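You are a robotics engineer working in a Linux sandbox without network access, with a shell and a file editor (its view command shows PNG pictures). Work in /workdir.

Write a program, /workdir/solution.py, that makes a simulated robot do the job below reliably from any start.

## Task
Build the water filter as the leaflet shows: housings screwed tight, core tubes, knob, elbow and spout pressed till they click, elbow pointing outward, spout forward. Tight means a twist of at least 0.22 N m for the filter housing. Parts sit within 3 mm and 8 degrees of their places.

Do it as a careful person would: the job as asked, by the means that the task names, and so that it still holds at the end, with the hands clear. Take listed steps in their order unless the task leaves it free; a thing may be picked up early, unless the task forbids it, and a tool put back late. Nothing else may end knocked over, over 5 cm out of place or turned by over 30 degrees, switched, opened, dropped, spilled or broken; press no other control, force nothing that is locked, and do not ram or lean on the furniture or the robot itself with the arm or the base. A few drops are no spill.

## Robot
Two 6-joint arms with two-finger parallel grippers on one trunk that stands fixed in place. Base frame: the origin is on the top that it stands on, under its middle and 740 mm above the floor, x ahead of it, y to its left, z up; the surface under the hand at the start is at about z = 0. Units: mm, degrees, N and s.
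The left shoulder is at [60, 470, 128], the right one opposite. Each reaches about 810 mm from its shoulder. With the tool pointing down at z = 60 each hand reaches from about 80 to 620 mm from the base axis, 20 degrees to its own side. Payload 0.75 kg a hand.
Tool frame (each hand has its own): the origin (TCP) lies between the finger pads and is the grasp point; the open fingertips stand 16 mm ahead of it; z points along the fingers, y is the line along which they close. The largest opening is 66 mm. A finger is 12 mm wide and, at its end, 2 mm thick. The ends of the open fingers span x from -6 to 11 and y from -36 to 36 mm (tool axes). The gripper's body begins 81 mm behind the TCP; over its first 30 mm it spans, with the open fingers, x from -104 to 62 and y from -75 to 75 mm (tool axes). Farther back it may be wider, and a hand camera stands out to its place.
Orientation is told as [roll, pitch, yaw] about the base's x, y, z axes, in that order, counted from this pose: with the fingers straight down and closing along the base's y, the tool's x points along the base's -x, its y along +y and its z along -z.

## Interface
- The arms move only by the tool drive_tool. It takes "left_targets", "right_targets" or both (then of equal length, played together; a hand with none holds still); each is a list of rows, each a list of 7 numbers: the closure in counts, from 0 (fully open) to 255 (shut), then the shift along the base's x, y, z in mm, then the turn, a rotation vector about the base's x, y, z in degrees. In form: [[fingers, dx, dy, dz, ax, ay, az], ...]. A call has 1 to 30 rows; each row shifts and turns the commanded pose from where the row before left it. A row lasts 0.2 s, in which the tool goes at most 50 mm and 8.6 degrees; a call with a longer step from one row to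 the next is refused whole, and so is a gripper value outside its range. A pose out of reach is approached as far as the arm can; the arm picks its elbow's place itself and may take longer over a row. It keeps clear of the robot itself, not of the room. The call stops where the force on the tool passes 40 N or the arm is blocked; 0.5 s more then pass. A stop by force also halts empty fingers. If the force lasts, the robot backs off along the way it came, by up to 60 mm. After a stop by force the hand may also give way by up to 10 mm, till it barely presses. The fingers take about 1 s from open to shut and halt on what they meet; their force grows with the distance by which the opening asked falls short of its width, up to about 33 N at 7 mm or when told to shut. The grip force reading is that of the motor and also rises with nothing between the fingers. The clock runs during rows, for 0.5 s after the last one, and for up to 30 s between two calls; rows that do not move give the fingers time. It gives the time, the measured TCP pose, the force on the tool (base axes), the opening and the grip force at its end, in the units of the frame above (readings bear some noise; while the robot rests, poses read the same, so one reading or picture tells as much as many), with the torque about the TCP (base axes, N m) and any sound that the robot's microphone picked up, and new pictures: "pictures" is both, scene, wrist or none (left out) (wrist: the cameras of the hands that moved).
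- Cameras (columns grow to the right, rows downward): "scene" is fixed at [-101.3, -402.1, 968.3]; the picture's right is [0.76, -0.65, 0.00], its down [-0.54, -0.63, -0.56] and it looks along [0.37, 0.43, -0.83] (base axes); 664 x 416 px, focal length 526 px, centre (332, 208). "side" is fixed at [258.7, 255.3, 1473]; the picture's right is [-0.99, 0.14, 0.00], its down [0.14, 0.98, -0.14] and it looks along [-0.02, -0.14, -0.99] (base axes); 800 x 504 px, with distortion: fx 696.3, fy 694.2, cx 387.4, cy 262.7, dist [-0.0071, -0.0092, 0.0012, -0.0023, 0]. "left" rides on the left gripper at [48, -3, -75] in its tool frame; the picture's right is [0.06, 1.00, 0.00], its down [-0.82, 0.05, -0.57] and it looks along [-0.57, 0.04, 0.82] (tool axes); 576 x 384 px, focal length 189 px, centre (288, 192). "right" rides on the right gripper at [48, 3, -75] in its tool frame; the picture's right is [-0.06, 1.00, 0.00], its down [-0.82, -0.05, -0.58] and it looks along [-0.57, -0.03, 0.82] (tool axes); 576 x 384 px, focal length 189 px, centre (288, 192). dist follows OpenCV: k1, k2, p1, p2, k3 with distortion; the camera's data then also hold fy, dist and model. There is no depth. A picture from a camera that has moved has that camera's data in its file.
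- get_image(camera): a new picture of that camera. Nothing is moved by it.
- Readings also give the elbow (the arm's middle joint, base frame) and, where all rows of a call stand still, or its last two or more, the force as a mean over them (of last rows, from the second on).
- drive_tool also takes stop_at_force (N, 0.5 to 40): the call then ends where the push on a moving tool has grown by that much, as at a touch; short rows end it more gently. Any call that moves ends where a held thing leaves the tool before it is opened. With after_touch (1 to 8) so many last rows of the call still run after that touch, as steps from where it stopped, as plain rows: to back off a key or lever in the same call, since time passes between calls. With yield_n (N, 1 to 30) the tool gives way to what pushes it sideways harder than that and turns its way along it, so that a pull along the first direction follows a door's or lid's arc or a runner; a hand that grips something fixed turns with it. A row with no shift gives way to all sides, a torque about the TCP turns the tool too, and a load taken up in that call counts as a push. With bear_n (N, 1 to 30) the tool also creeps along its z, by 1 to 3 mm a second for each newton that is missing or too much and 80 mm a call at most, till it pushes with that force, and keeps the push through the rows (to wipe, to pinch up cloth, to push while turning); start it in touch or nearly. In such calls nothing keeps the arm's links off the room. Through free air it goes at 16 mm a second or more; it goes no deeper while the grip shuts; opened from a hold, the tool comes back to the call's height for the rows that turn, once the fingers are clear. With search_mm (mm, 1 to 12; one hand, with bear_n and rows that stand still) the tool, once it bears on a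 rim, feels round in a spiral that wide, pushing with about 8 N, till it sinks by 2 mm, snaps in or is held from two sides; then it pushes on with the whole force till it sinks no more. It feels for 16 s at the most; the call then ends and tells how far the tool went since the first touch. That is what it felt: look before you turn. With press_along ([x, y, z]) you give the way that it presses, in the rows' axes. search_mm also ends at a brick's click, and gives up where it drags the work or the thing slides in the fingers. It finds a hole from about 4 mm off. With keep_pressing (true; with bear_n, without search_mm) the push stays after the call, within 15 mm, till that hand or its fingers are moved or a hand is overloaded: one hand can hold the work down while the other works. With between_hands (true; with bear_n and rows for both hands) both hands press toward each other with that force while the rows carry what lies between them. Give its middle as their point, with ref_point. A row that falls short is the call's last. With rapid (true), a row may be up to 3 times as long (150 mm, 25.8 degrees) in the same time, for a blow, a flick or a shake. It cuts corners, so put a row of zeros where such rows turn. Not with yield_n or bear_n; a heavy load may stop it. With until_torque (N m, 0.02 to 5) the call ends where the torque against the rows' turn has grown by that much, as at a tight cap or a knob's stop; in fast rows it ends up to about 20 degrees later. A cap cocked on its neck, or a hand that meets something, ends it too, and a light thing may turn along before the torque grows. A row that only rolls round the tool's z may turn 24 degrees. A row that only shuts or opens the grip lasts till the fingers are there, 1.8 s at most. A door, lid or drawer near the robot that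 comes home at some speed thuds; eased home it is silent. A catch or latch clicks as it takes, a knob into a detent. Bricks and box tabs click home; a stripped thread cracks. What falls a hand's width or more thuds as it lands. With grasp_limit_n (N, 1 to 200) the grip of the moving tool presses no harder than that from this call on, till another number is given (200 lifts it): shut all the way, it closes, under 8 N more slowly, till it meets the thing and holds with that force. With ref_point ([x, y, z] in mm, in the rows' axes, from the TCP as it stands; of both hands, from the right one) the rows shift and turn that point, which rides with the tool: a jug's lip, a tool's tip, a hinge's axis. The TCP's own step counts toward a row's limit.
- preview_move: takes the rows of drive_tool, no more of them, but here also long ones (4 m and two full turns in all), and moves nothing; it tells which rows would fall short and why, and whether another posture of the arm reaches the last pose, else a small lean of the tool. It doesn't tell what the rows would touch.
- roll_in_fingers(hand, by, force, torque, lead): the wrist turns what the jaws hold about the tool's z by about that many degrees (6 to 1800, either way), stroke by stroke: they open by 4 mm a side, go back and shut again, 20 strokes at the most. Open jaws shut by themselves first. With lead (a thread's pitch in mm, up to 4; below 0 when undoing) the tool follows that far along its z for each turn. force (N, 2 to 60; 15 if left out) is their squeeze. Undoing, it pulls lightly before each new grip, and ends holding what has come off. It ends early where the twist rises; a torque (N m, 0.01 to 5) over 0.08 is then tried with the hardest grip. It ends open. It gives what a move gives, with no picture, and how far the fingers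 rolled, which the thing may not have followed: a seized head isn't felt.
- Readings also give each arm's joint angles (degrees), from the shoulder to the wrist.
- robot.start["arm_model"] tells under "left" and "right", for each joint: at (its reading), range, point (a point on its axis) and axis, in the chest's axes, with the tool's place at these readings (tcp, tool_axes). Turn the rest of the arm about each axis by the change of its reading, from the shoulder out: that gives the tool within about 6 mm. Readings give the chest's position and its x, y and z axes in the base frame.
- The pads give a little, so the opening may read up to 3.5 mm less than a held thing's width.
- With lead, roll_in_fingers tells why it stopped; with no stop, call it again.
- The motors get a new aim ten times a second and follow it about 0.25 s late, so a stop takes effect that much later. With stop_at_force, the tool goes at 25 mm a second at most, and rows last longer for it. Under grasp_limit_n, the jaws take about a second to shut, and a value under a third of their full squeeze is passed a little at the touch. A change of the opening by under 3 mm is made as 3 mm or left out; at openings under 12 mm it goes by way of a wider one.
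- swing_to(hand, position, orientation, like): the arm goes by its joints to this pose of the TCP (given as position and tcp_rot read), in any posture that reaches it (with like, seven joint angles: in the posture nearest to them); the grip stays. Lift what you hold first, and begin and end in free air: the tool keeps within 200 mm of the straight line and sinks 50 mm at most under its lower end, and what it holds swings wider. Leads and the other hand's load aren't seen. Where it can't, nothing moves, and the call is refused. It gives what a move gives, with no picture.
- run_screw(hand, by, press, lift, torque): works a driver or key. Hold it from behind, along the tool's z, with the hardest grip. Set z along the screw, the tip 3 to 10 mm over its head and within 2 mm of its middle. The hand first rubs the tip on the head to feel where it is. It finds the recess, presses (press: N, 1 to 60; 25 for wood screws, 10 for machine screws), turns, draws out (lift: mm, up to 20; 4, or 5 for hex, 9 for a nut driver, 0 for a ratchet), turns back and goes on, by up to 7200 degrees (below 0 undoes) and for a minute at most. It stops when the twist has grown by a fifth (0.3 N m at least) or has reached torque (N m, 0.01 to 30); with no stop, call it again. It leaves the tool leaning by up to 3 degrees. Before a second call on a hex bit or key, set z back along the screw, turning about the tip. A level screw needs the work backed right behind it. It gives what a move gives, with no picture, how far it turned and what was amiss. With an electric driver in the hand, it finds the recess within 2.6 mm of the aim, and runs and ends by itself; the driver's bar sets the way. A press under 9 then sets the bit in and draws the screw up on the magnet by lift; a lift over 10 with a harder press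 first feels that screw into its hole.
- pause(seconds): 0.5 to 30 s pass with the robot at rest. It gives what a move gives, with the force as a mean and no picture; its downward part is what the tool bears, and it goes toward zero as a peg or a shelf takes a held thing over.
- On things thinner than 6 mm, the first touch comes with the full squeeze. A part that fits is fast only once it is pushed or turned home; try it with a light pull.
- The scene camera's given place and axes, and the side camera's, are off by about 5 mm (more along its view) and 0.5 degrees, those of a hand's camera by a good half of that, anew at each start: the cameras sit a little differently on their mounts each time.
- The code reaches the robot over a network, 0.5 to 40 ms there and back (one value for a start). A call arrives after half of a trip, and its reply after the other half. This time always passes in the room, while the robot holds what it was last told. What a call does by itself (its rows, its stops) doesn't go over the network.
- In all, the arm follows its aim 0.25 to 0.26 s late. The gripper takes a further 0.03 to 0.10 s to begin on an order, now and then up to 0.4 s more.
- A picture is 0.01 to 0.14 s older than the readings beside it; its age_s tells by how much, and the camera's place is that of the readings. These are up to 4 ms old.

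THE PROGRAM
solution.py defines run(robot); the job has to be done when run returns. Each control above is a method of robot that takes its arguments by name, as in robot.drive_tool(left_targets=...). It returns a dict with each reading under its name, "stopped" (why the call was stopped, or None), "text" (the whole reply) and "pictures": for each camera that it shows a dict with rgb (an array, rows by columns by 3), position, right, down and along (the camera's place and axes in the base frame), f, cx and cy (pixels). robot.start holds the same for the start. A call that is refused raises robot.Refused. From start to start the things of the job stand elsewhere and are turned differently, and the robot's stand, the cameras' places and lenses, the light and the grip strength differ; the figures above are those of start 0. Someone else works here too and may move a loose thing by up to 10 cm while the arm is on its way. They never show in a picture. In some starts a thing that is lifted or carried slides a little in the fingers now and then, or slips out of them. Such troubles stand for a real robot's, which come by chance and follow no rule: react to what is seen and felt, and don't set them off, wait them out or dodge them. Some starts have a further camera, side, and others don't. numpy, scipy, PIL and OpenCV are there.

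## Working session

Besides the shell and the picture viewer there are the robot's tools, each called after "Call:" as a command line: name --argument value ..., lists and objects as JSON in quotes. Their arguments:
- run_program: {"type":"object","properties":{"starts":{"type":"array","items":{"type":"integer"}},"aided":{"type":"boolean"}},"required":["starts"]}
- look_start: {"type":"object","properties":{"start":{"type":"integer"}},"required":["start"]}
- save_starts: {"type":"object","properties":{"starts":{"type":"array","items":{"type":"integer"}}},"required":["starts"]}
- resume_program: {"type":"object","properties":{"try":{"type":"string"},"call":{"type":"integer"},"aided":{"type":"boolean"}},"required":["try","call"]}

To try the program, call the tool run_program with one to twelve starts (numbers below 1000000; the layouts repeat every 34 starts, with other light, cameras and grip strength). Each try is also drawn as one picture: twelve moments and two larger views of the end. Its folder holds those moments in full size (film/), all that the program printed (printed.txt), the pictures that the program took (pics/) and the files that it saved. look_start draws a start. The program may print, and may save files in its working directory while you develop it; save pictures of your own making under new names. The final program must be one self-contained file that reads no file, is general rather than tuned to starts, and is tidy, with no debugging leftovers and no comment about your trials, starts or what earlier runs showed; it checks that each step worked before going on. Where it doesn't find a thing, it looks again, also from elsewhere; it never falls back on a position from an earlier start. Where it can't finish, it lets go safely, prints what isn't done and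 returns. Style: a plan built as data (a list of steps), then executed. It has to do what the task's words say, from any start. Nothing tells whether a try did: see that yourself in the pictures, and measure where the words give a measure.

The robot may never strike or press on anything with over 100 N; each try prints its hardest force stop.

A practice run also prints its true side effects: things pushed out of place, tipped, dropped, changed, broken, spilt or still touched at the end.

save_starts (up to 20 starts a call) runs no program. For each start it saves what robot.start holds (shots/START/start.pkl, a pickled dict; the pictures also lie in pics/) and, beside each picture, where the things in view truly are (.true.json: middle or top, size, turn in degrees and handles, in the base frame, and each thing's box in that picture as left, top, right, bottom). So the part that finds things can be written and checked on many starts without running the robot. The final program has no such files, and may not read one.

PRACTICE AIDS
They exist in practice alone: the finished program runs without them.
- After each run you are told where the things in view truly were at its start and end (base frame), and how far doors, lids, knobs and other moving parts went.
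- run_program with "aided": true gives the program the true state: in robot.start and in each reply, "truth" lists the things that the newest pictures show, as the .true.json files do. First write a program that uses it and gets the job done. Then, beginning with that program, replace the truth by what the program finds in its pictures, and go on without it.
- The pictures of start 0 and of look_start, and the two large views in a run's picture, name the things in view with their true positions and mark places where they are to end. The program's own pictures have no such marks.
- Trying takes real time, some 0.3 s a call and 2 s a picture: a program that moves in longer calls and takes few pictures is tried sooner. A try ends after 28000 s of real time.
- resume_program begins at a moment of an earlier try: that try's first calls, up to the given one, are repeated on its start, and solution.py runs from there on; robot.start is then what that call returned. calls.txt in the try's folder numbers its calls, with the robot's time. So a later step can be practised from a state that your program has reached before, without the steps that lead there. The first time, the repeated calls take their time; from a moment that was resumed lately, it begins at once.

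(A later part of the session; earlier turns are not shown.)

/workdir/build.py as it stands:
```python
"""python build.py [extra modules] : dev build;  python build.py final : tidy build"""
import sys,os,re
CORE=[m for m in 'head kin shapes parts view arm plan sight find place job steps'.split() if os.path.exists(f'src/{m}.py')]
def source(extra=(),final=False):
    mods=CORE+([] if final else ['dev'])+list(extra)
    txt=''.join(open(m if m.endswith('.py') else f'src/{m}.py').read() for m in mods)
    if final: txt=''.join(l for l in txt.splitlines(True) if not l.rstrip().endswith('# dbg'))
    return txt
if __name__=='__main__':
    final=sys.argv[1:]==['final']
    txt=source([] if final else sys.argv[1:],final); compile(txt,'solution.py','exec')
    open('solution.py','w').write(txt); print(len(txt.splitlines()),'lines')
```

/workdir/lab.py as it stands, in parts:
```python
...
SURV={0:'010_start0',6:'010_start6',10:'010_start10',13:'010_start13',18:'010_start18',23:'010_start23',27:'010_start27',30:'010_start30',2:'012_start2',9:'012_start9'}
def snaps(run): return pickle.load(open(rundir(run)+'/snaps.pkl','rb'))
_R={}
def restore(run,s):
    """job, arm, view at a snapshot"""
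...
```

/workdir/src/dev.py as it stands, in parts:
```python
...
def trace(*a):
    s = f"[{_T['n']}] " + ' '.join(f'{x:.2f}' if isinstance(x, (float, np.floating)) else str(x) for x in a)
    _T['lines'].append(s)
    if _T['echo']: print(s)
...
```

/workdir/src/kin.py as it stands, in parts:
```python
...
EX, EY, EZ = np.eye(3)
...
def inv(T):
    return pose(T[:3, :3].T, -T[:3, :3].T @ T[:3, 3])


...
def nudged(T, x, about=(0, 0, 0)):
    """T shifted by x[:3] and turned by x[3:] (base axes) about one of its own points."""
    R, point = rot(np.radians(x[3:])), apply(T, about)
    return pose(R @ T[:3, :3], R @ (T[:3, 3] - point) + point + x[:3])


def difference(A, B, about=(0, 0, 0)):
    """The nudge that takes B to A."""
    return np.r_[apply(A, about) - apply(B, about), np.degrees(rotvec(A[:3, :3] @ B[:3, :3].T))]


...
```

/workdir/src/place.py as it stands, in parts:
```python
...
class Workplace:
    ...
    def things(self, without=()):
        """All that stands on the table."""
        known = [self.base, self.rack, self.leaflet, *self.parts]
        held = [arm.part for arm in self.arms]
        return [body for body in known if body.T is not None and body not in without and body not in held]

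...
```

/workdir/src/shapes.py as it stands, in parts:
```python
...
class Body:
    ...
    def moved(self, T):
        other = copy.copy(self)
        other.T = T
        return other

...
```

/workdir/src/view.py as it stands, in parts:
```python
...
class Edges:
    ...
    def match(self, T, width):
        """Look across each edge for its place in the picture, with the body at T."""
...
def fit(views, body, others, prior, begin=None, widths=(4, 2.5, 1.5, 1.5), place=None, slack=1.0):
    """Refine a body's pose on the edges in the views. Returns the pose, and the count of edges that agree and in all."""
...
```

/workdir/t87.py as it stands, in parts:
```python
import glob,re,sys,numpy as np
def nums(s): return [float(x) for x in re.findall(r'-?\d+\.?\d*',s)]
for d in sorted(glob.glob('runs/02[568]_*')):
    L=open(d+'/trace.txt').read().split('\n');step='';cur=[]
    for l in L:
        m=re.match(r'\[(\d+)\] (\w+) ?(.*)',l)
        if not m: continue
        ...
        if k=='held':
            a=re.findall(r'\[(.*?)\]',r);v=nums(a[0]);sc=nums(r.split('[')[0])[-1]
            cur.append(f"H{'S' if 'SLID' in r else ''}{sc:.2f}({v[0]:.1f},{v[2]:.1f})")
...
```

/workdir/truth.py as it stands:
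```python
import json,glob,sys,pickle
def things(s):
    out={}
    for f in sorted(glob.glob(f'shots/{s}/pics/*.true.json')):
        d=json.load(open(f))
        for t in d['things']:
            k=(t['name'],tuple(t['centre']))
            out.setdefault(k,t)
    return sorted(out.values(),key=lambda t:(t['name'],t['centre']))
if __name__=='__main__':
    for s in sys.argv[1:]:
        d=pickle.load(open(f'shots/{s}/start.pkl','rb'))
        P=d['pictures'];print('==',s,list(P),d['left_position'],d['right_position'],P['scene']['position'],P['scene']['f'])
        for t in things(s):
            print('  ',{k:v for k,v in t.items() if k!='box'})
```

```bash
cd /workdir && cat > t88.py <<'E'
exec(open('lab.py').read())
import re
def nums(s): return [float(x) for x in re.findall(r'-?\d+\.?\d*',s)]
for d in sorted(glob.glob('runs/02[1568]_*')):
    run=d[5:]
    if not os.path.exists(d+'/snaps.pkl'): continue
    L=open(d+'/trace.txt').read().split('\n');prev=None;want={}
    for i,l in enumerate(L):
        m=re.match(r'\[(\d+)\] (\w+) ?(.*)',l)
        if not m: continue
        n,k,r=m.groups()
        if k=='held' and prev not in('gripped',):
            a=re.findall(r'\[(.*?)\]',r);v=nums(a[0])
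            after=[]
            for l2 in L[i+1:i+40]:
                if 'STEP' in l2 or '] held' in l2 or '] opened' in l2: break
                if 'rubbed' in l2: after.append('R')
                if 'TROUBLE' in l2: after.append('T')
                if 'stood' in l2: after.append('stood')
            if np.linalg.norm(v[:3])>1.1 or 'SLID' in r: want[int(n)]=(r,prev,after)
        if k not in('TOLD',): prev=k
    for s in snaps(run):
        if s['tag']=='held' and s['n'] in want and want[s['n']][1]!='pressed':
            try: j,arm,view=restore(run,s)
            except Exception as e: print(run,s['n'],'err',e);continue
            part,pivot,others=arm.part,arm.pinch,j.things()
            spin = 0.02 if part.kind.tall or part.kind.round and not arm.grip.aside else 4.0
            def fitted(carried, prior, widths):
                axes = np.c_[np.cross(EY, carried[:3, 2]), EY, carried[:3, 2]]
                T, agreed, count = fit([view], part.moved(arm.T @ carried), others, prior, widths=widths,
                                   place=lambda x: arm.T @ nudged(carried, np.r_[x[:3], axes @ x[3:]], pivot))
                return agreed / (count + 20), inv(arm.T) @ T, count
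            a=fitted(arm.carried,np.array([.3,.3,.3,.3,.2,min(spin,1)]),(1.5,1.5))
            r,prev,after=want[s['n']]
            print(run,s['n'],re.sub(r'\s+',' ',r)[:125],'| same %.2f'%a[0],difference(a[1],arm.carried,pivot)[:3].round(1),after)
    _R.pop(run,None)
E
python t88.py 2>&1 | cut -c1-220
```

```text
021_start10 156 black cartridge 35.00 SLID 0.52 [ 1.5 -0.11 0.42 -0.13 -0.76 -0. ] 0.67 [ 0.07 -0.07 5.4 -0.11 0.09 -0. ] | same 0.30 [0.4 0.  0.2] []
021_start10 174 green cartridge 35.00 0.66 [-0.06 -0.03 2.61 -0.12 1.37 -0. ] 0.67 [-0.16 -0.03 2.85 -0.15 1.53 0. ] | same 0.38 [ 0.5 -0.1  0.1] []
021_start10 248 housing 54.20 SLID 0.37 [ 0.01 0.4 0.46 0.12 -0.25 -0.12] 0.53 [-0.12 -0.24 0.53 -0.12 -2.94 0.11] | same 0.33 [0.2 0.3 0.3] ['stood']
021_start10 532 strainer 14.20 0.26 [ 1.14 0.03 0.05 -0.01 0.04 0. ] 0.40 [-0.28 -0.41 -1.09 0.06 17.89 -0.02] | same 0.20 [-0.  0. -0.] []
021_start12 264 housing 55.40 0.58 [ 1.16 0.82 -1.19 -0.01 -0.03 0.01] 0.59 [-5.17 -0.7 5.64 -0.04 -0.54 0.03] | same 0.44 [-0.  -0.1  0.1] ['stood']
021_start12 353 housing 55.20 SLID 0.26 [-0.54 -0.14 0.26 0.14 -0.35 -0.15] 0.39 [-2.3 0.3 -8.72 -0.31 -2.18 0.3 ] | same 0.25 [-0.1 -0.   0.1] ['stood']
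021_start12 453 housing 54.40 0.40 [ 1.15 0.19 -0.54 -0.34 -1.08 0.06] 0.36 [-0.72 0.19 -0.35 -0.55 2.89 0.11] | same 0.35 [0.  0.3 0.1] ['R']
021_start14 655 spout 8.60 SLID 0.44 [-0.23 0.13 -0.11 0.01 0.33 0.28] 0.58 [-1.13 -0.11 -1.03 -0. 3.55 -0.06] | same 0.43 [-0.1  0.1 -0.1] ['stood']
021_start14 687 spout 33.70 0.59 [ 1.29 -0.33 -0.48 -0.47 -0.15 0.28] 0.59 [ 2.44 -0.01 -5.89 0.27 -4.31 -0.14] | same 0.29 [ 0.1 -0.1 -0. ] []
021_start2 504 housing 54.90 SLID 0.40 [ 0.05 -0.24 0.35 -0.01 0.78 -0.02] 0.53 [ 0.43 -0.37 3.41 0.07 -0.98 0.12] | same 0.34 [ 0.1  0.  -0.1] ['stood']
021_start23 39 ring 4.30 SLID 0.40 [-0.06 -0.31 0.41 0.39 -0.12 -0.27] 0.63 [-0.22 -0.62 2.39 2.18 -5.94 0.13] | same 0.39 [-0.  -0.2 -0. ] []
021_start23 716 spout 8.70 0.46 [-0.56 0.29 0.94 -0.2 0.07 0.35] 0.45 [-0.46 0.24 0.2 -0.34 -0.62 0.62] | same 0.48 [-0.3  0.2  0.4] ['stood']
021_start27 169 white cartridge 35.70 0.59 [-0.6 0.05 1. -0.14 -0.31 0.12] 0.57 [-0.64 0.02 1.1 -0.24 -0.28 0.19] | same 0.56 [0.1 0.  0.1] []
021_start27 423 housing 55.10 0.65 [-1.19 0.32 1.31 -0.31 -0.14 0.31] 0.64 [-1.26 0.3 1.41 -0.36 -0.12 0.36] | same 0.59 [ 0.  -0.1 -0. ] ['stood']
021_start27 436 housing 54.80 SLID 0.22 [ 0.46 -0.87 -0.62 -0.14 -0.25 0.05] 0.36 [-3.42 -0.59 3.32 -0.67 0.56 0.24] | same 0.22 [ 0.  -0.  -0.2] []
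021_start3 559 housing 55.00 0.40 [ 0.14 -0.2 -1.4 0.14 -0.2 -0. ] 0.40 [ 0.02 0.56 -7.45 -0.31 -9.55 -0.02] | same 0.38 [ 0.  -0.2  0.2] []
021_start3 724 elbow 33.30 0.26 [ 1.13 -2.05 0.68 0.04 0.01 0.94] 0.31 [ 3.25 -0.23 13.05 0.83 0.49 2.62] | same 0.02 [-0. -0.  0.] ['R', 'R']
021_start3 755 spout 8.60 0.52 [-0.97 0.17 0.67 -0.07 0.65 0.12] 0.54 [-0.97 -0.1 -0.48 0.03 2.72 -0.05] | same 0.52 [ 0.   0.1 -0. ] ['stood']
021_start33 157 tube 8.90 0.63 [ 1. -0.25 0.46 -0.62 0.21 0.38] 0.65 [ 0.41 -0.2 0.94 -0.64 0.88 0.41] | same 0.52 [ 0.1 -0.2  0. ] []
021_start33 201 black cartridge 35.00 0.72 [ 0.48 0.02 1.36 0.2 -0.66 -0.03] 0.71 [ 0.45 0.03 1.43 0.23 -0.67 -0.04] | same 0.42 [-0.   0.   0.1] []
021_start33 412 housing 54.50 0.33 [ 0.54 -1.26 -0.89 0.04 0.09 -0.01] 0.32 [ 1.47 -0.83 -3.56 0.47 2.82 -0.19] | same 0.31 [ 0.1  0.  -0. ] []
021_start4 97 tube 8.50 0.43 [ 1.48 -0.18 -0.62 0.1 0.78 0. ] 0.27 [ 5.66 -0.39 1.44 0.52 17.6 -0.08] | same 0.42 [ 0. -0. -0.] ['R']
021_start4 279 housing 54.70 0.32 [-0.19 -0.36 1.09 -0.26 1.1 0.26] 0.32 [ 0.39 0.24 -7.71 0.22 -2.82 -0.22] | same 0.21 [ 0.1 -0.   0. ] ['stood']
021_start4 394 housing 55.00 0.37 [ 1.29 -0.47 -1.21 0.1 -0.35 -0.04] 0.33 [ 2.9 -0.03 -4.81 0.59 2.61 -0.23] | same 0.42 [-0.  -0.1 -0. ] []
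021_start4 667 spout 8.70 SLID 0.46 [-0.02 -0.48 -0.64 -0.24 0.06 0.41] 0.61 [-0.34 -0.65 -2.28 -0.39 0.56 0.67] | same 0.43 [ 0.1 -0.3  0.1] ['stood']
021_start6 146 tube 8.60 0.45 [-1.93 -0.12 -0.94 -0.23 0.36 0.03] 0.43 [-2.25 -0.14 -0.77 -0.24 0.67 0.04] | same 0.31 [ 0.  -0.1 -0. ] ['R']
021_start6 488 housing 54.60 SLID 0.32 [ 0.21 -0.51 0.32 -0. -0.26 0.24] 0.46 [-0.32 -0.68 8.26 -0. -1.62 0.23] | same 0.41 [-0.1 -0.3  0.2] ['stood']
021_start6 500 housing 54.20 0.39 [-0.77 -0.32 1.92 -0.07 1.48 -0.12] 0.43 [-0.47 -0.04 5.96 0.18 0.23 0.32] | same 0.05 [ 0.  -0.2 -0. ] ['stood']
021_start6 662 knob 24.60 0.60 [ 0.77 0.04 1.01 0.01 -0. -0. ] 0.60 [ 0.39 -0.01 1.71 0. 1.88 -0. ] | same 0.35 [0.5 0.1 0.2] []
025_start15 176 black cartridge 35.50 0.75 [ 0.42 -0.01 -1.38 0. -0.57 -0. ] 0.76 [ 0.46 -0.01 -1.46 -0.01 -0.62 0. ] | same 0.67 [ 0.1 -0.  -0.2] []
025_start15 457 housing 55.20 0.40 [ 0.02 -0.69 1.61 -0.12 0.69 -0.2 ] 0.43 [ 0.1 -0.44 2.23 -0.23 1.15 -0.41] | same 0.34 [ 0.1  0.3 -0.1] ['stood']
025_start15 472 housing 54.70 0.34 [ 1.32 0.01 -0.71 0.06 -0.77 -0.01] 0.38 [-1.73 -0.21 1.38 -0.12 0.92 0.02] | same 0.27 [ 0.1 -0.2  0. ] ['R', 'R']
025_start15 669 spout 8.90 0.43 [-0.19 0.5 -0.98 -0.08 0.34 0.14] 0.50 [ 4.16 -0.03 -6.24 -0.02 3.28 0.03] | same 0.43 [-0.1  0.2 -0.1] ['stood']
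025_start16 419 housing 54.40 0.31 [ 1.4 -0.04 -1.53 0.13 -0.54 -0.05] 0.37 [ 4.75 -0.96 -6.37 -0.08 0.32 0.03] | same 0.32 [-0.1  0.1 -0. ] []
025_start16 502 housing 54.40 0.44 [-0.93 0.01 0.99 0.08 0.73 0.14] 0.53 [-0.4 -0.16 4.74 -0.09 0.08 -0.15] | same 0.29 [0.2 0.  0.3] ['stood']
025_start17 487 housing 54.40 SLID 0.42 [-0.05 -0.37 1.23 -0.22 1.39 -0.39] 0.59 [ 0.38 -0.24 5.24 0.04 0.56 0.07] | same 0.21 [ 0.1 -0.1  0.3] ['stood']
025_start19 368 housing 55.30 0.51 [-0. -0.48 1.72 -0.04 0.99 -0.07] 0.51 [-0.01 -0.46 1.77 -0.05 1.01 -0.08] | same 0.45 [-0.1 -0.  -0.1] ['stood']
025_start19 382 housing 54.20 SLID 0.31 [ 0.04 -0.48 -0.11 0.03 0.06 -0.01] 0.44 [ 1.36 0.1 -0.04 0.17 -2.65 -0.06] | same 0.28 [-0.  -0.2 -0.1] ['R', 'R']
025_start20 469 housing 54.00 0.34 [-0.88 0.97 -0.63 -0. 0.6 -0.22] 0.38 [-3.09 0.59 -1.9 -0.01 1.77 -0.36] | same 0.19 [-0.1 -0.1  0. ] ['stood']
025_start21 194 green cartridge 35.10 0.66 [-2.3 -0.01 2.38 -0.02 1.8 -0. ] 0.64 [-2.52 -0.01 3.03 0.02 2.21 0. ] | same 0.45 [-0.1  0.1  0. ] []
025_start21 308 housing 54.90 0.47 [ 0.12 -0.24 -2.13 0.26 -0.12 -0. ] 0.47 [ 0.26 -0.29 -2.64 0.33 -0.14 -0. ] | same 0.40 [-0.1  0.  -0. ] []
025_start21 505 housing 54.30 0.54 [ 0.13 -1.23 -0.2 0.01 0.13 -0.49] 0.54 [ 0.12 -1.68 -0.29 0.02 0.24 -0.88] | same 0.51 [ 0.1 -0.1  0. ] ['stood']
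025_start22 396 housing 54.40 0.39 [ 1.61 -0.6 -1.85 0.2 -0.26 -0.08] 0.38 [ 1.8 -0.66 -2.38 0.34 -0.23 -0.13] | same 0.35 [-0.1 -0.1 -0. ] []
025_start22 667 spout 8.60 SLID 0.43 [ 0.17 0.33 -0.39 -0. 0.46 -0.11] 0.57 [ 0.96 -0.12 -3.76 -0.01 5.01 -0.22] | same 0.43 [-0.1  0.3 -0. ] ['stood']
025_start24 389 housing 55.10 SLID 0.35 [-0.17 -0.1 0.22 -0.05 0.06 0. ] 0.58 [-1.28 0.05 1.43 0.03 -6.73 0. ] | same 0.36 [-0.1 -0.1  0.1] []
025_start24 474 housing 55.10 0.42 [-1.69 -0.14 0.98 -0.05 0.96 0.01] 0.44 [-2.09 -0.17 1.96 -0.43 -0.19 0.08] | same 0.31 [ 0.1 -0.1 -0.1] []
025_start25 252 housing 54.40 0.55 [ 0.09 0.14 1.16 0.01 -0.9 0.02] 0.57 [ 0.07 0.12 1.18 -0.02 -1.01 -0.03] | same 0.42 [0.1 0.  0.1] ['stood']
025_start25 348 housing 54.00 0.40 [-1.41 0.03 0.31 0. -0.69 0.26] 0.38 [-0.49 0.43 2.91 -0.01 3.18 -0.39] | same 0.37 [-0.2 -0.1 -0.2] ['stood']
025_start25 458 housing 54.40 SLID 0.28 [-0.01 -0.25 0.14 -0. -0.07 0.4 ] 0.45 [ 1.23 -0.62 0.14 -0.01 4.61 -0.27] | same 0.29 [ 0.  -0.   0.1] ['stood']
025_start25 674 spout 34.00 0.64 [ 0.83 0.14 -0.98 -0.18 0.74 0.11] 0.58 [ 0.21 0.61 4.91 -0.57 7.33 0.4 ] | same 0.60 [ 0.1  0.1 -0.1] []
025_start26 287 housing 54.70 0.59 [ 0.98 -0.32 -1.35 0.08 0.05 -0.08] 0.60 [ 1.06 -0.3 -1.46 0.1 0.01 -0.1 ] | same 0.48 [-0.2  0.  -0.1] ['stood']
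025_start26 659 spout 8.60 0.47 [ 0.07 0.4 1.16 -0. 0.36 0.07] 0.53 [ 0.15 0.23 1.4 -0.01 0.61 0.38] | same 0.45 [0.  0.1 0.1] ['stood']
025_start28 360 housing 54.60 SLID 0.33 [ 0.04 -0.13 0.14 0.13 0.05 0.23] 0.49 [ 0.15 -0.44 1.29 0.07 -0.69 0.11] | same 0.34 [ 0.1 -0.1  0.1] ['stood']
025_start28 373 housing 54.30 0.40 [-1.28 0.05 0.9 -0.16 0.55 0.03] 0.37 [-0.07 -0.28 -2.39 -0.3 5.13 0.07] | same 0.34 [-0.  0.  0.] []
025_start28 472 housing 54.10 SLID 0.27 [ 0.52 -0.14 -0.16 -0.07 -0.38 -0.12] 0.50 [-5.38 -0.32 6.18 0.07 -1.98 0.14] | same 0.25 [-0.1 -0.2 -0.1] ['stood']
025_start28 647 spout 8.80 0.57 [-0.32 0.34 2.01 0.03 -0.15 -0.05] 0.58 [-0.05 0.12 2.73 -0.06 -0.73 0.1 ] | same 0.52 [0.1 0.  0. ] ['stood']
025_start28 662 spout 33.40 SLID 0.38 [ 0.84 -0. 0.4 -0.06 0.52 0.04] 0.70 [ 4.37 0.11 0.64 -0.1 4.54 0.06] | same 0.36 [0.1 0.  0. ] []
026_start31 353 housing 55.00 SLID 0.22 [-0.72 0.25 -0.63 0.07 0.23 -0.01] 0.39 [-8.46 -0.03 -1.68 0.4 9. -0.1 ] | same 0.17 [-0.1 -0.1  0. ] ['T']
026_start31 360 housing 54.30 SLID 0.16 [ 1.97 0.56 -0.69 0.16 1.27 -0.06] 0.66 [ 5.11 0.57 12.24 0.45 6.81 -0.18] | same 0.07 [ 0.  -0.2 -0. ] ['stood']
026_start31 387 housing 54.30 0.19 [1.35 0.26 0.82 0.1 0.13 0. ] 0.27 [-5.8 0.68 8.18 -0.04 -0.98 -0. ] | same 0.03 [ 0.1 -0.   0. ] ['stood']
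026_start31 398 housing 55.20 SLID 0.32 [ 0.5 0.22 -0.23 -0.46 -0.7 -0. ] 0.47 [ 0.3 0.11 6.68 -0.04 -11.71 -0.01] | same 0.33 [ 0. -0. -0.] ['T']
026_start31 433 housing 53.20 0.27 [-0.89 -0.19 -0.7 -0. -0.97 0.32] 0.37 [-9.27 -0.78 -0.02 -0.01 4.21 -0.4 ] | same 0.17 [0.1 0.1 0.2] ['stood']
026_start32 302 housing 55.00 0.47 [ 0.21 0.28 -1.77 0.1 -0.16 -0. ] 0.29 [ 0.04 0.07 -7.87 0.04 -12.77 0. ] | same 0.41 [-0.   0.1  0.2] ['stood']
026_start32 388 housing 55.00 0.46 [ 2.26 0.19 -1.64 -0.29 0.63 0.29] 0.49 [-4.32 -0.9 8.19 -0.12 0.42 0.12] | same 0.29 [ 0.  -0.2  0.1] ['stood']
026_start32 500 housing 55.40 0.45 [ 1.25 0.16 -0.73 0.27 -0.64 -0.05] 0.46 [ 0.64 0.24 -1.6 0.22 2.61 -0.04] | same 0.40 [ 0.1 -0.  -0. ] []
026_start35 275 housing 54.70 0.54 [-1.05 -1.26 1.15 -0.02 -0.53 0.02] 0.64 [-4.32 0.01 4.31 -0.04 -0.89 0.04] | same 0.32 [ 0.1 -0.1  0.1] ['stood']
026_start35 369 housing 54.00 0.51 [-1.15 -0.2 0.85 0.18 0.2 0.3 ] 0.55 [-1.13 -0.24 1.01 0.12 0.3 0.2 ] | same 0.23 [-0.  -0.1  0.1] ['stood']
026_start37 435 housing 55.00 0.56 [ 0.81 -0.07 0.93 -0.02 1.35 -0.04] 0.59 [ 1.08 -0.17 3.1 -0.01 -0.49 -0.02] | same 0.40 [0.  0.  0.1] ['stood']
026_start37 639 strainer 14.00 0.28 [ 1.28 -0.05 0.1 0. 0.04 -0. ] 0.28 [ 2.38 -0.05 4.01 0.01 -15.05 -0. ] | same 0.05 [ 0. -0.  0.] []
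026_start39 700 spout 8.70 0.53 [-0.16 0.49 -1.68 -0.13 1.09 0.23] 0.57 [-2.12 0.56 -1.44 -0.03 4.66 0.05] | same 0.42 [ 0.2  0.1 -0.2] ['stood']
026_start40 468 housing 54.20 SLID 0.31 [ 0.74 0.12 0.53 -0.09 0.41 -0.16] 0.46 [-2.45 -0.17 5.34 -0.13 -0.66 -0.22] | same 0.22 [0.2 0.  0.4] ['stood']
026_start40 600 knob 24.60 0.43 [ 1.34 0. 0.82 -0. -0.01 0. ] 0.55 [ 0.55 0.02 3.22 -0.03 0.06 0.01] | same 0.06 [0.1 0.  0. ] ['R']
026_start40 639 spout 8.60 0.73 [-0.04 -0.94 0.96 0. -1.27 0.53] 0.73 [-0.04 -0.95 1.05 0. -1.41 0.55] | same 0.55 [-0.1 -0.3 -0.4] ['stood']
026_start40 668 spout 34.00 0.73 [ 0.96 -0.38 -1.11 0.24 0.65 -0.14] 0.72 [ 0.98 -0.35 -0.93 0.18 -1.16 -0.11] | same 0.61 [ 0.2 -0.2 -0.1] []
026_start41 589 spout 8.60 0.54 [ 0.19 -0.6 -1.73 -0. -0.28 0.29] 0.58 [ 0.25 -0.4 -2.67 -0. -0.37 0.36] | same 0.43 [ 0.1 -0.  -0.3] ['stood']
026_start41 617 spout 33.50 0.66 [ 0.98 -0.16 -0.58 -0.05 -0.59 0.03] 0.68 [ 0.99 -0.16 -0.63 -0.03 -0.87 0.02] | same 0.54 [ 0.3 -0.4 -0. ] []
026_start42 651 spout 8.60 0.70 [-0.23 -0.77 -0.82 -0.2 0.35 0.35] 0.70 [-0.29 -0.77 -1. -0.21 0.63 0.37] | same 0.58 [-0.1 -0.5 -0. ] ['stood']
026_start47 129 tube 8.50 0.68 [ 0.43 -0.01 1.13 -0.01 -0.31 0.01] 0.62 [ 0.83 -0.02 1.01 0.02 0.57 -0.01] | same 0.65 [-0. -0. -0.] []
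026_start47 272 housing 53.90 0.44 [ 0.37 -0.2 -1.22 -0.25 -0.59 0.15] 0.44 [ 0.43 -0.24 -1.39 -0.29 -0.66 0.18] | same 0.37 [ 0.2 -0.1 -0.3] ['R', 'R']
026_start47 374 housing 54.90 0.43 [-1.24 -0.57 0.8 -0.24 0.76 0.04] 0.36 [ 0.38 -0.28 1.65 -0.85 -4.88 0.09] | same 0.40 [ 0.  -0.1  0.1] []
026_start47 647 spout 8.70 0.44 [-0.82 0.51 -0.66 0.01 0.2 -0.02] 0.46 [-1.36 0.88 5.18 0.12 4.57 -0.25] | same 0.46 [ 0.1  0.1 -0.3] ['stood']
026_start52 136 white cartridge 35.70 0.54 [-0.4 -0.11 1.25 0.22 0.25 -0. ] 0.54 [-0.62 -0.11 1.86 0.28 0.38 -0. ] | same 0.48 [-0.  -0.1  0.1] []
026_start52 344 housing 54.20 0.46 [-2.08 -0.05 1.83 -0.03 0.01 -0.04] 0.49 [-2.21 -0.09 2.3 0.07 0.37 0.12] | same 0.26 [-0.1  0.1  0. ] ['stood']
026_start52 447 housing 54.80 0.46 [-0.85 0.1 0.98 -0.07 -0.02 -0.12] 0.52 [-1.65 -0.16 0.8 -0.18 0.62 -0.32] | same 0.33 [0.1 0.  0.1] ['stood']
026_start52 631 elbow 33.30 0.25 [1.6 0.06 1.26 0.19 0.02 1.12] 0.24 [ 4. -0.89 7.09 0.43 -2.75 0.96] | same 0.08 [-0.  0.  0.] []
026_start52 650 spout 8.70 0.56 [-0.01 0.47 -1.46 0.2 -0.15 -0.34] 0.56 [-0.01 0.46 -1.66 0.24 -0.03 -0.4 ] | same 0.51 [-0.1  0.2 -0.3] ['stood']
026_start57 49 ring 4.40 SLID 0.45 [-0.02 0.23 0.72 1.27 -0.22 0.07] 0.60 [-0.17 0.44 2.37 -0.38 -2.34 -0.03] | same 0.43 [0.  0.1 0.2] []
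026_start57 379 housing 54.50 SLID 0.39 [ 0.03 0.23 -0.38 -0.17 0.32 -0.29] 0.55 [ 0.33 -0.16 3.42 0.09 -0.67 0.15] | same 0.35 [0.1 0.2 0.1] ['stood']
026_start57 511 housing 54.30 SLID 0.08 [-1.8 0.15 -0.01 -0.11 -0.74 -0. ] 0.23 [ 4.46 0.02 4.3 0.03 -7.26 0. ] | same 0.04 [0. 0. 0.] ['stood']
026_start67 719 knob 25.00 SLID 0.41 [-0.08 -0.08 -0.07 0. 0.01 0. ] 0.61 [-0.19 -0.09 0.5 -0.02 2.08 -0.01] | same 0.42 [-0.1 -0.1 -0. ] []
028_start101 658 spout 33.60 0.62 [ 1.25 -0.1 -0.34 0.18 -0.21 -0.1 ] 0.69 [ 1.76 0.12 -2.2 -0.05 1.98 0.03] | same 0.58 [ 0.1 -0.1  0. ] []
028_start65 478 housing 54.40 SLID 0.40 [ 0.18 -0.33 -0.52 -0.12 -0.12 0.02] 0.56 [-2.87 0.15 1.19 0.16 3.1 -0.03] | same 0.41 [-0.  -0.1 -0.2] ['R', 'R']
028_start68 143 tube 8.80 0.50 [ 1.2 -0.05 0.62 -0.03 0.24 0.01] 0.31 [-3.44 -0.35 6.82 -0.5 15.87 0.18] | same 0.36 [-0.  0. -0.] ['R', 'R']
028_start68 176 tube 8.80 SLID 0.15 [-0.29 0.14 0. -0.01 -0.02 0. ] 0.20 [-0.11 -0.25 7.15 -0.3 3.12 0.02] | same 0.12 [-0.  0. -0.] ['T']
028_start68 503 housing 54.80 0.41 [ 0.38 -1.15 -0.73 -0.11 0. 0.04] 0.43 [ 4.43 0.31 -3.7 0.28 -2.91 -0.1 ] | same 0.40 [ 0.1  0.1 -0. ] []
028_start68 604 housing 54.40 0.49 [-0.1 -0.2 1.21 0.14 1.4 0.24] 0.56 [ 0.32 -0.47 3.47 0.09 -0.53 0.15] | same 0.36 [-0.1  0.   0. ] ['stood']
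028_start68 783 spout 8.80 SLID 0.35 [ 0.07 0.5 -0.35 0. 0.16 -0. ] 0.50 [-9.12 0.37 4.16 0.56 12.17 -1.26] | same 0.32 [ 0.   0.2 -0.1] ['T']
028_start68 787 spout 8.80 SLID 0.38 [ 0.71 0.41 0.22 -0.11 -0.2 0.35] 0.51 [-8.84 0.6 -5.16 -0.23 -2.07 0.71] | same 0.35 [ 0.1  0.3 -0. ] ['stood']
028_start68 815 spout 33.60 0.64 [ 0.78 -0.16 -0.87 0.3 0.4 -0.18] 0.68 [ 0.64 -0.2 0.02 -0. -1.8 0. ] | same 0.63 [ 0.3 -0.1 -0.1] []
028_start69 270 housing 54.90 0.55 [-0.79 1.33 0.54 -0.03 -0.72 0.04] 0.54 [-4.69 -0.3 4.57 0.03 -0.92 -0.02] | same 0.30 [0.1 0.1 0.1] ['stood']
028_start69 463 housing 55.20 0.37 [ 1.17 -0.59 -1.06 -0.29 -0.11 0.1 ] 0.34 [ 6.27 -0.4 -6.66 -0.41 -0.04 0.15] | same 0.34 [ 0.  -0.1  0.1] []
028_start70 100 tube 8.50 0.48 [ 1.92 -0.24 0.44 0.15 0.09 -0.03] 0.61 [-1.19 -0.2 3.86 0.41 6.77 -0.09] | same 0.50 [ 0.1 -0.1 -0. ] ['R', 'R']
028_start70 146 tube 8.80 SLID 0.15 [ 0.98 0.12 0.41 0.13 -0.08 -0.02] 0.35 [ 0.56 -0.08 -1.56 0.11 -15.09 -0.01] | same 0.15 [0.  0.1 0.1] ['stood']
028_start70 474 housing 54.50 0.42 [ 1.53 -1.15 -1.52 -0.07 0.24 0.07] 0.53 [-5.26 0.6 5.71 -0.08 -0.23 0.08] | same 0.39 [0.  0.1 0. ] ['stood']
028_start72 461 housing 54.30 SLID 0.35 [-0.12 -0.26 -0.06 -0.13 0.37 -0.22] 0.55 [ 0.23 0.01 2.72 -0.03 0.06 -0.05] | same 0.31 [-0.1 -0.  -0.1] ['stood']
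028_start72 644 spout 8.80 SLID 0.20 [ 1.45 -0.43 0.23 0.19 0.06 -0.34] 0.53 [ -3.09 -0.7 -3.61 -0.41 -24.16 0.46] | same 0.19 [ 0.  -0.3  0. ] ['stood']
028_start77 629 knob 24.60 0.68 [ 0.36 -0.07 1.38 0. -0.13 0. ] 0.67 [ 1.21 -0.01 0.55 0.01 -6.57 0. ] | same 0.38 [0.5 0.  0.3] ['stood']
028_start77 698 spout 33.90 0.63 [ 1.25 -0.19 -0.67 -0.21 -0.54 0.12] 0.64 [ 1.33 -0.13 -1.11 -0.21 -1.19 0.12] | same 0.50 [ 0.3 -0.2 -0.1] []
028_start78 282 housing 55.10 SLID 0.37 [ 0.79 0.02 -0.33 0.23 -0.6 -0.01] 0.51 [ 1. -0.13 0.13 -0.32 -2.87 -0. ] | same 0.39 [-0.1  0.1  0.1] []
028_start78 354 housing 53.80 0.29 [-2.28 0.19 -0.44 0. 0.2 0.34] 0.37 [-3.85 -0.27 -2.76 -0.04 8.15 -0.55] | same 0.24 [-0.  -0.1 -0.1] ['stood']
028_start78 501 housing 55.00 0.44 [ 0.51 -0.23 -1.46 0.18 0.72 -0.03] 0.48 [-3.48 -0.16 2.68 0.04 0.26 -0.01] | same 0.38 [-0.1 -0.1 -0.4] ['R', 'R']
028_start78 584 strainer 14.00 0.29 [ 1.12 -0.02 0.06 -0. 0.04 0. ] 0.27 [ 4.54 0.12 2.87 -0.03 -23.92 -0. ] | same 0.11 [-0.  0. -0.] []
028_start78 717 spout 34.10 0.53 [ 1.68 -0.04 -1.34 0.23 -0.25 -0.13] 0.46 [ 1.05 -0.04 4.06 -0.04 9.07 0.03] | same 0.42 [-0.   0.1  0.1] []
028_start79 128 tube 8.70 0.58 [-0.28 0.03 -1.17 0.17 0.57 -0.06] 0.64 [-1.16 0.05 -0.72 0.2 1.52 -0.08] | same 0.57 [0.1 0.1 0.1] []
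028_start79 398 housing 54.90 SLID 0.21 [1.86 0.68 0.42 0.05 0.18 0.09] 0.46 [ 1.29 0.89 -3.86 0.01 9.66 0.01] | same 0.05 [0.  0.1 0. ] ['T']
028_start79 403 housing 55.20 SLID 0.46 [-0.18 1.1 -0.09 0.03 0.09 0.04] 0.64 [-0.06 1.09 -2.11 0.27 8.57 0.28] | same 0.24 [-0.1  0.5 -0. ] []
028_start80 116 tube 8.50 0.46 [ 1.31 -0.06 -0.61 0.08 0.68 0. ] 0.27 [ 5.53 -0.38 1.09 0.49 17.89 -0.08] | same 0.44 [ 0.  0. -0.] ['R']
028_start80 708 spout 8.70 0.51 [-0.84 -0.19 -0.84 0.24 0.2 -0.42] 0.54 [-0.24 -0.11 -2.54 0.2 1.82 -0.38] | same 0.49 [ 0.  -0.1 -0.4] ['stood']
028_start82 363 housing 54.80 SLID 0.43 [ 0.18 -0.03 1.29 0.29 0.29 0.5 ] 0.54 [ 0.27 -0.33 2.63 -0.21 0.08 -0.37] | same 0.40 [ 0.1  0.1 -0.2] ['stood']
028_start82 463 housing 54.60 SLID 0.39 [ 0.66 -0.14 -0.8 0.02 0.18 0.04] 0.55 [ 1.17 -0.25 3.13 0.14 -0.77 0.24] | same 0.38 [-0.1  0.   0.1] ['stood']
028_start82 649 spout 8.80 SLID 0.41 [-0.73 0.43 0.73 -0. -0.22 0.46] 0.60 [-1.58 -0.05 -1.95 0. 5.37 0.06] | same 0.37 [ 0.1 -0.1 -0. ] ['stood']
028_start82 681 spout 34.20 0.65 [ 1.07 0.18 -1.33 -0.09 0.77 0.05] 0.64 [ 1.47 0.22 -2.09 -0.12 1.34 0.07] | same 0.53 [ 0.1  0.  -0.1] []
028_start91 359 housing 54.40 0.53 [ 0.14 -0.13 1.33 -0.09 -1. -0.16] 0.55 [ 0.12 -0.14 1.34 -0.15 -1.08 -0.26] | same 0.45 [0.  0.  0.1] ['stood']
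028_start91 448 housing 54.80 SLID 0.29 [ 0.45 0.19 -0.21 -0.04 -0.27 -0.07] 0.41 [-2.46 -0.33 0.88 -0.12 0.58 -0.2 ] | same 0.26 [-0.1  0.1 -0. ] ['stood']
```

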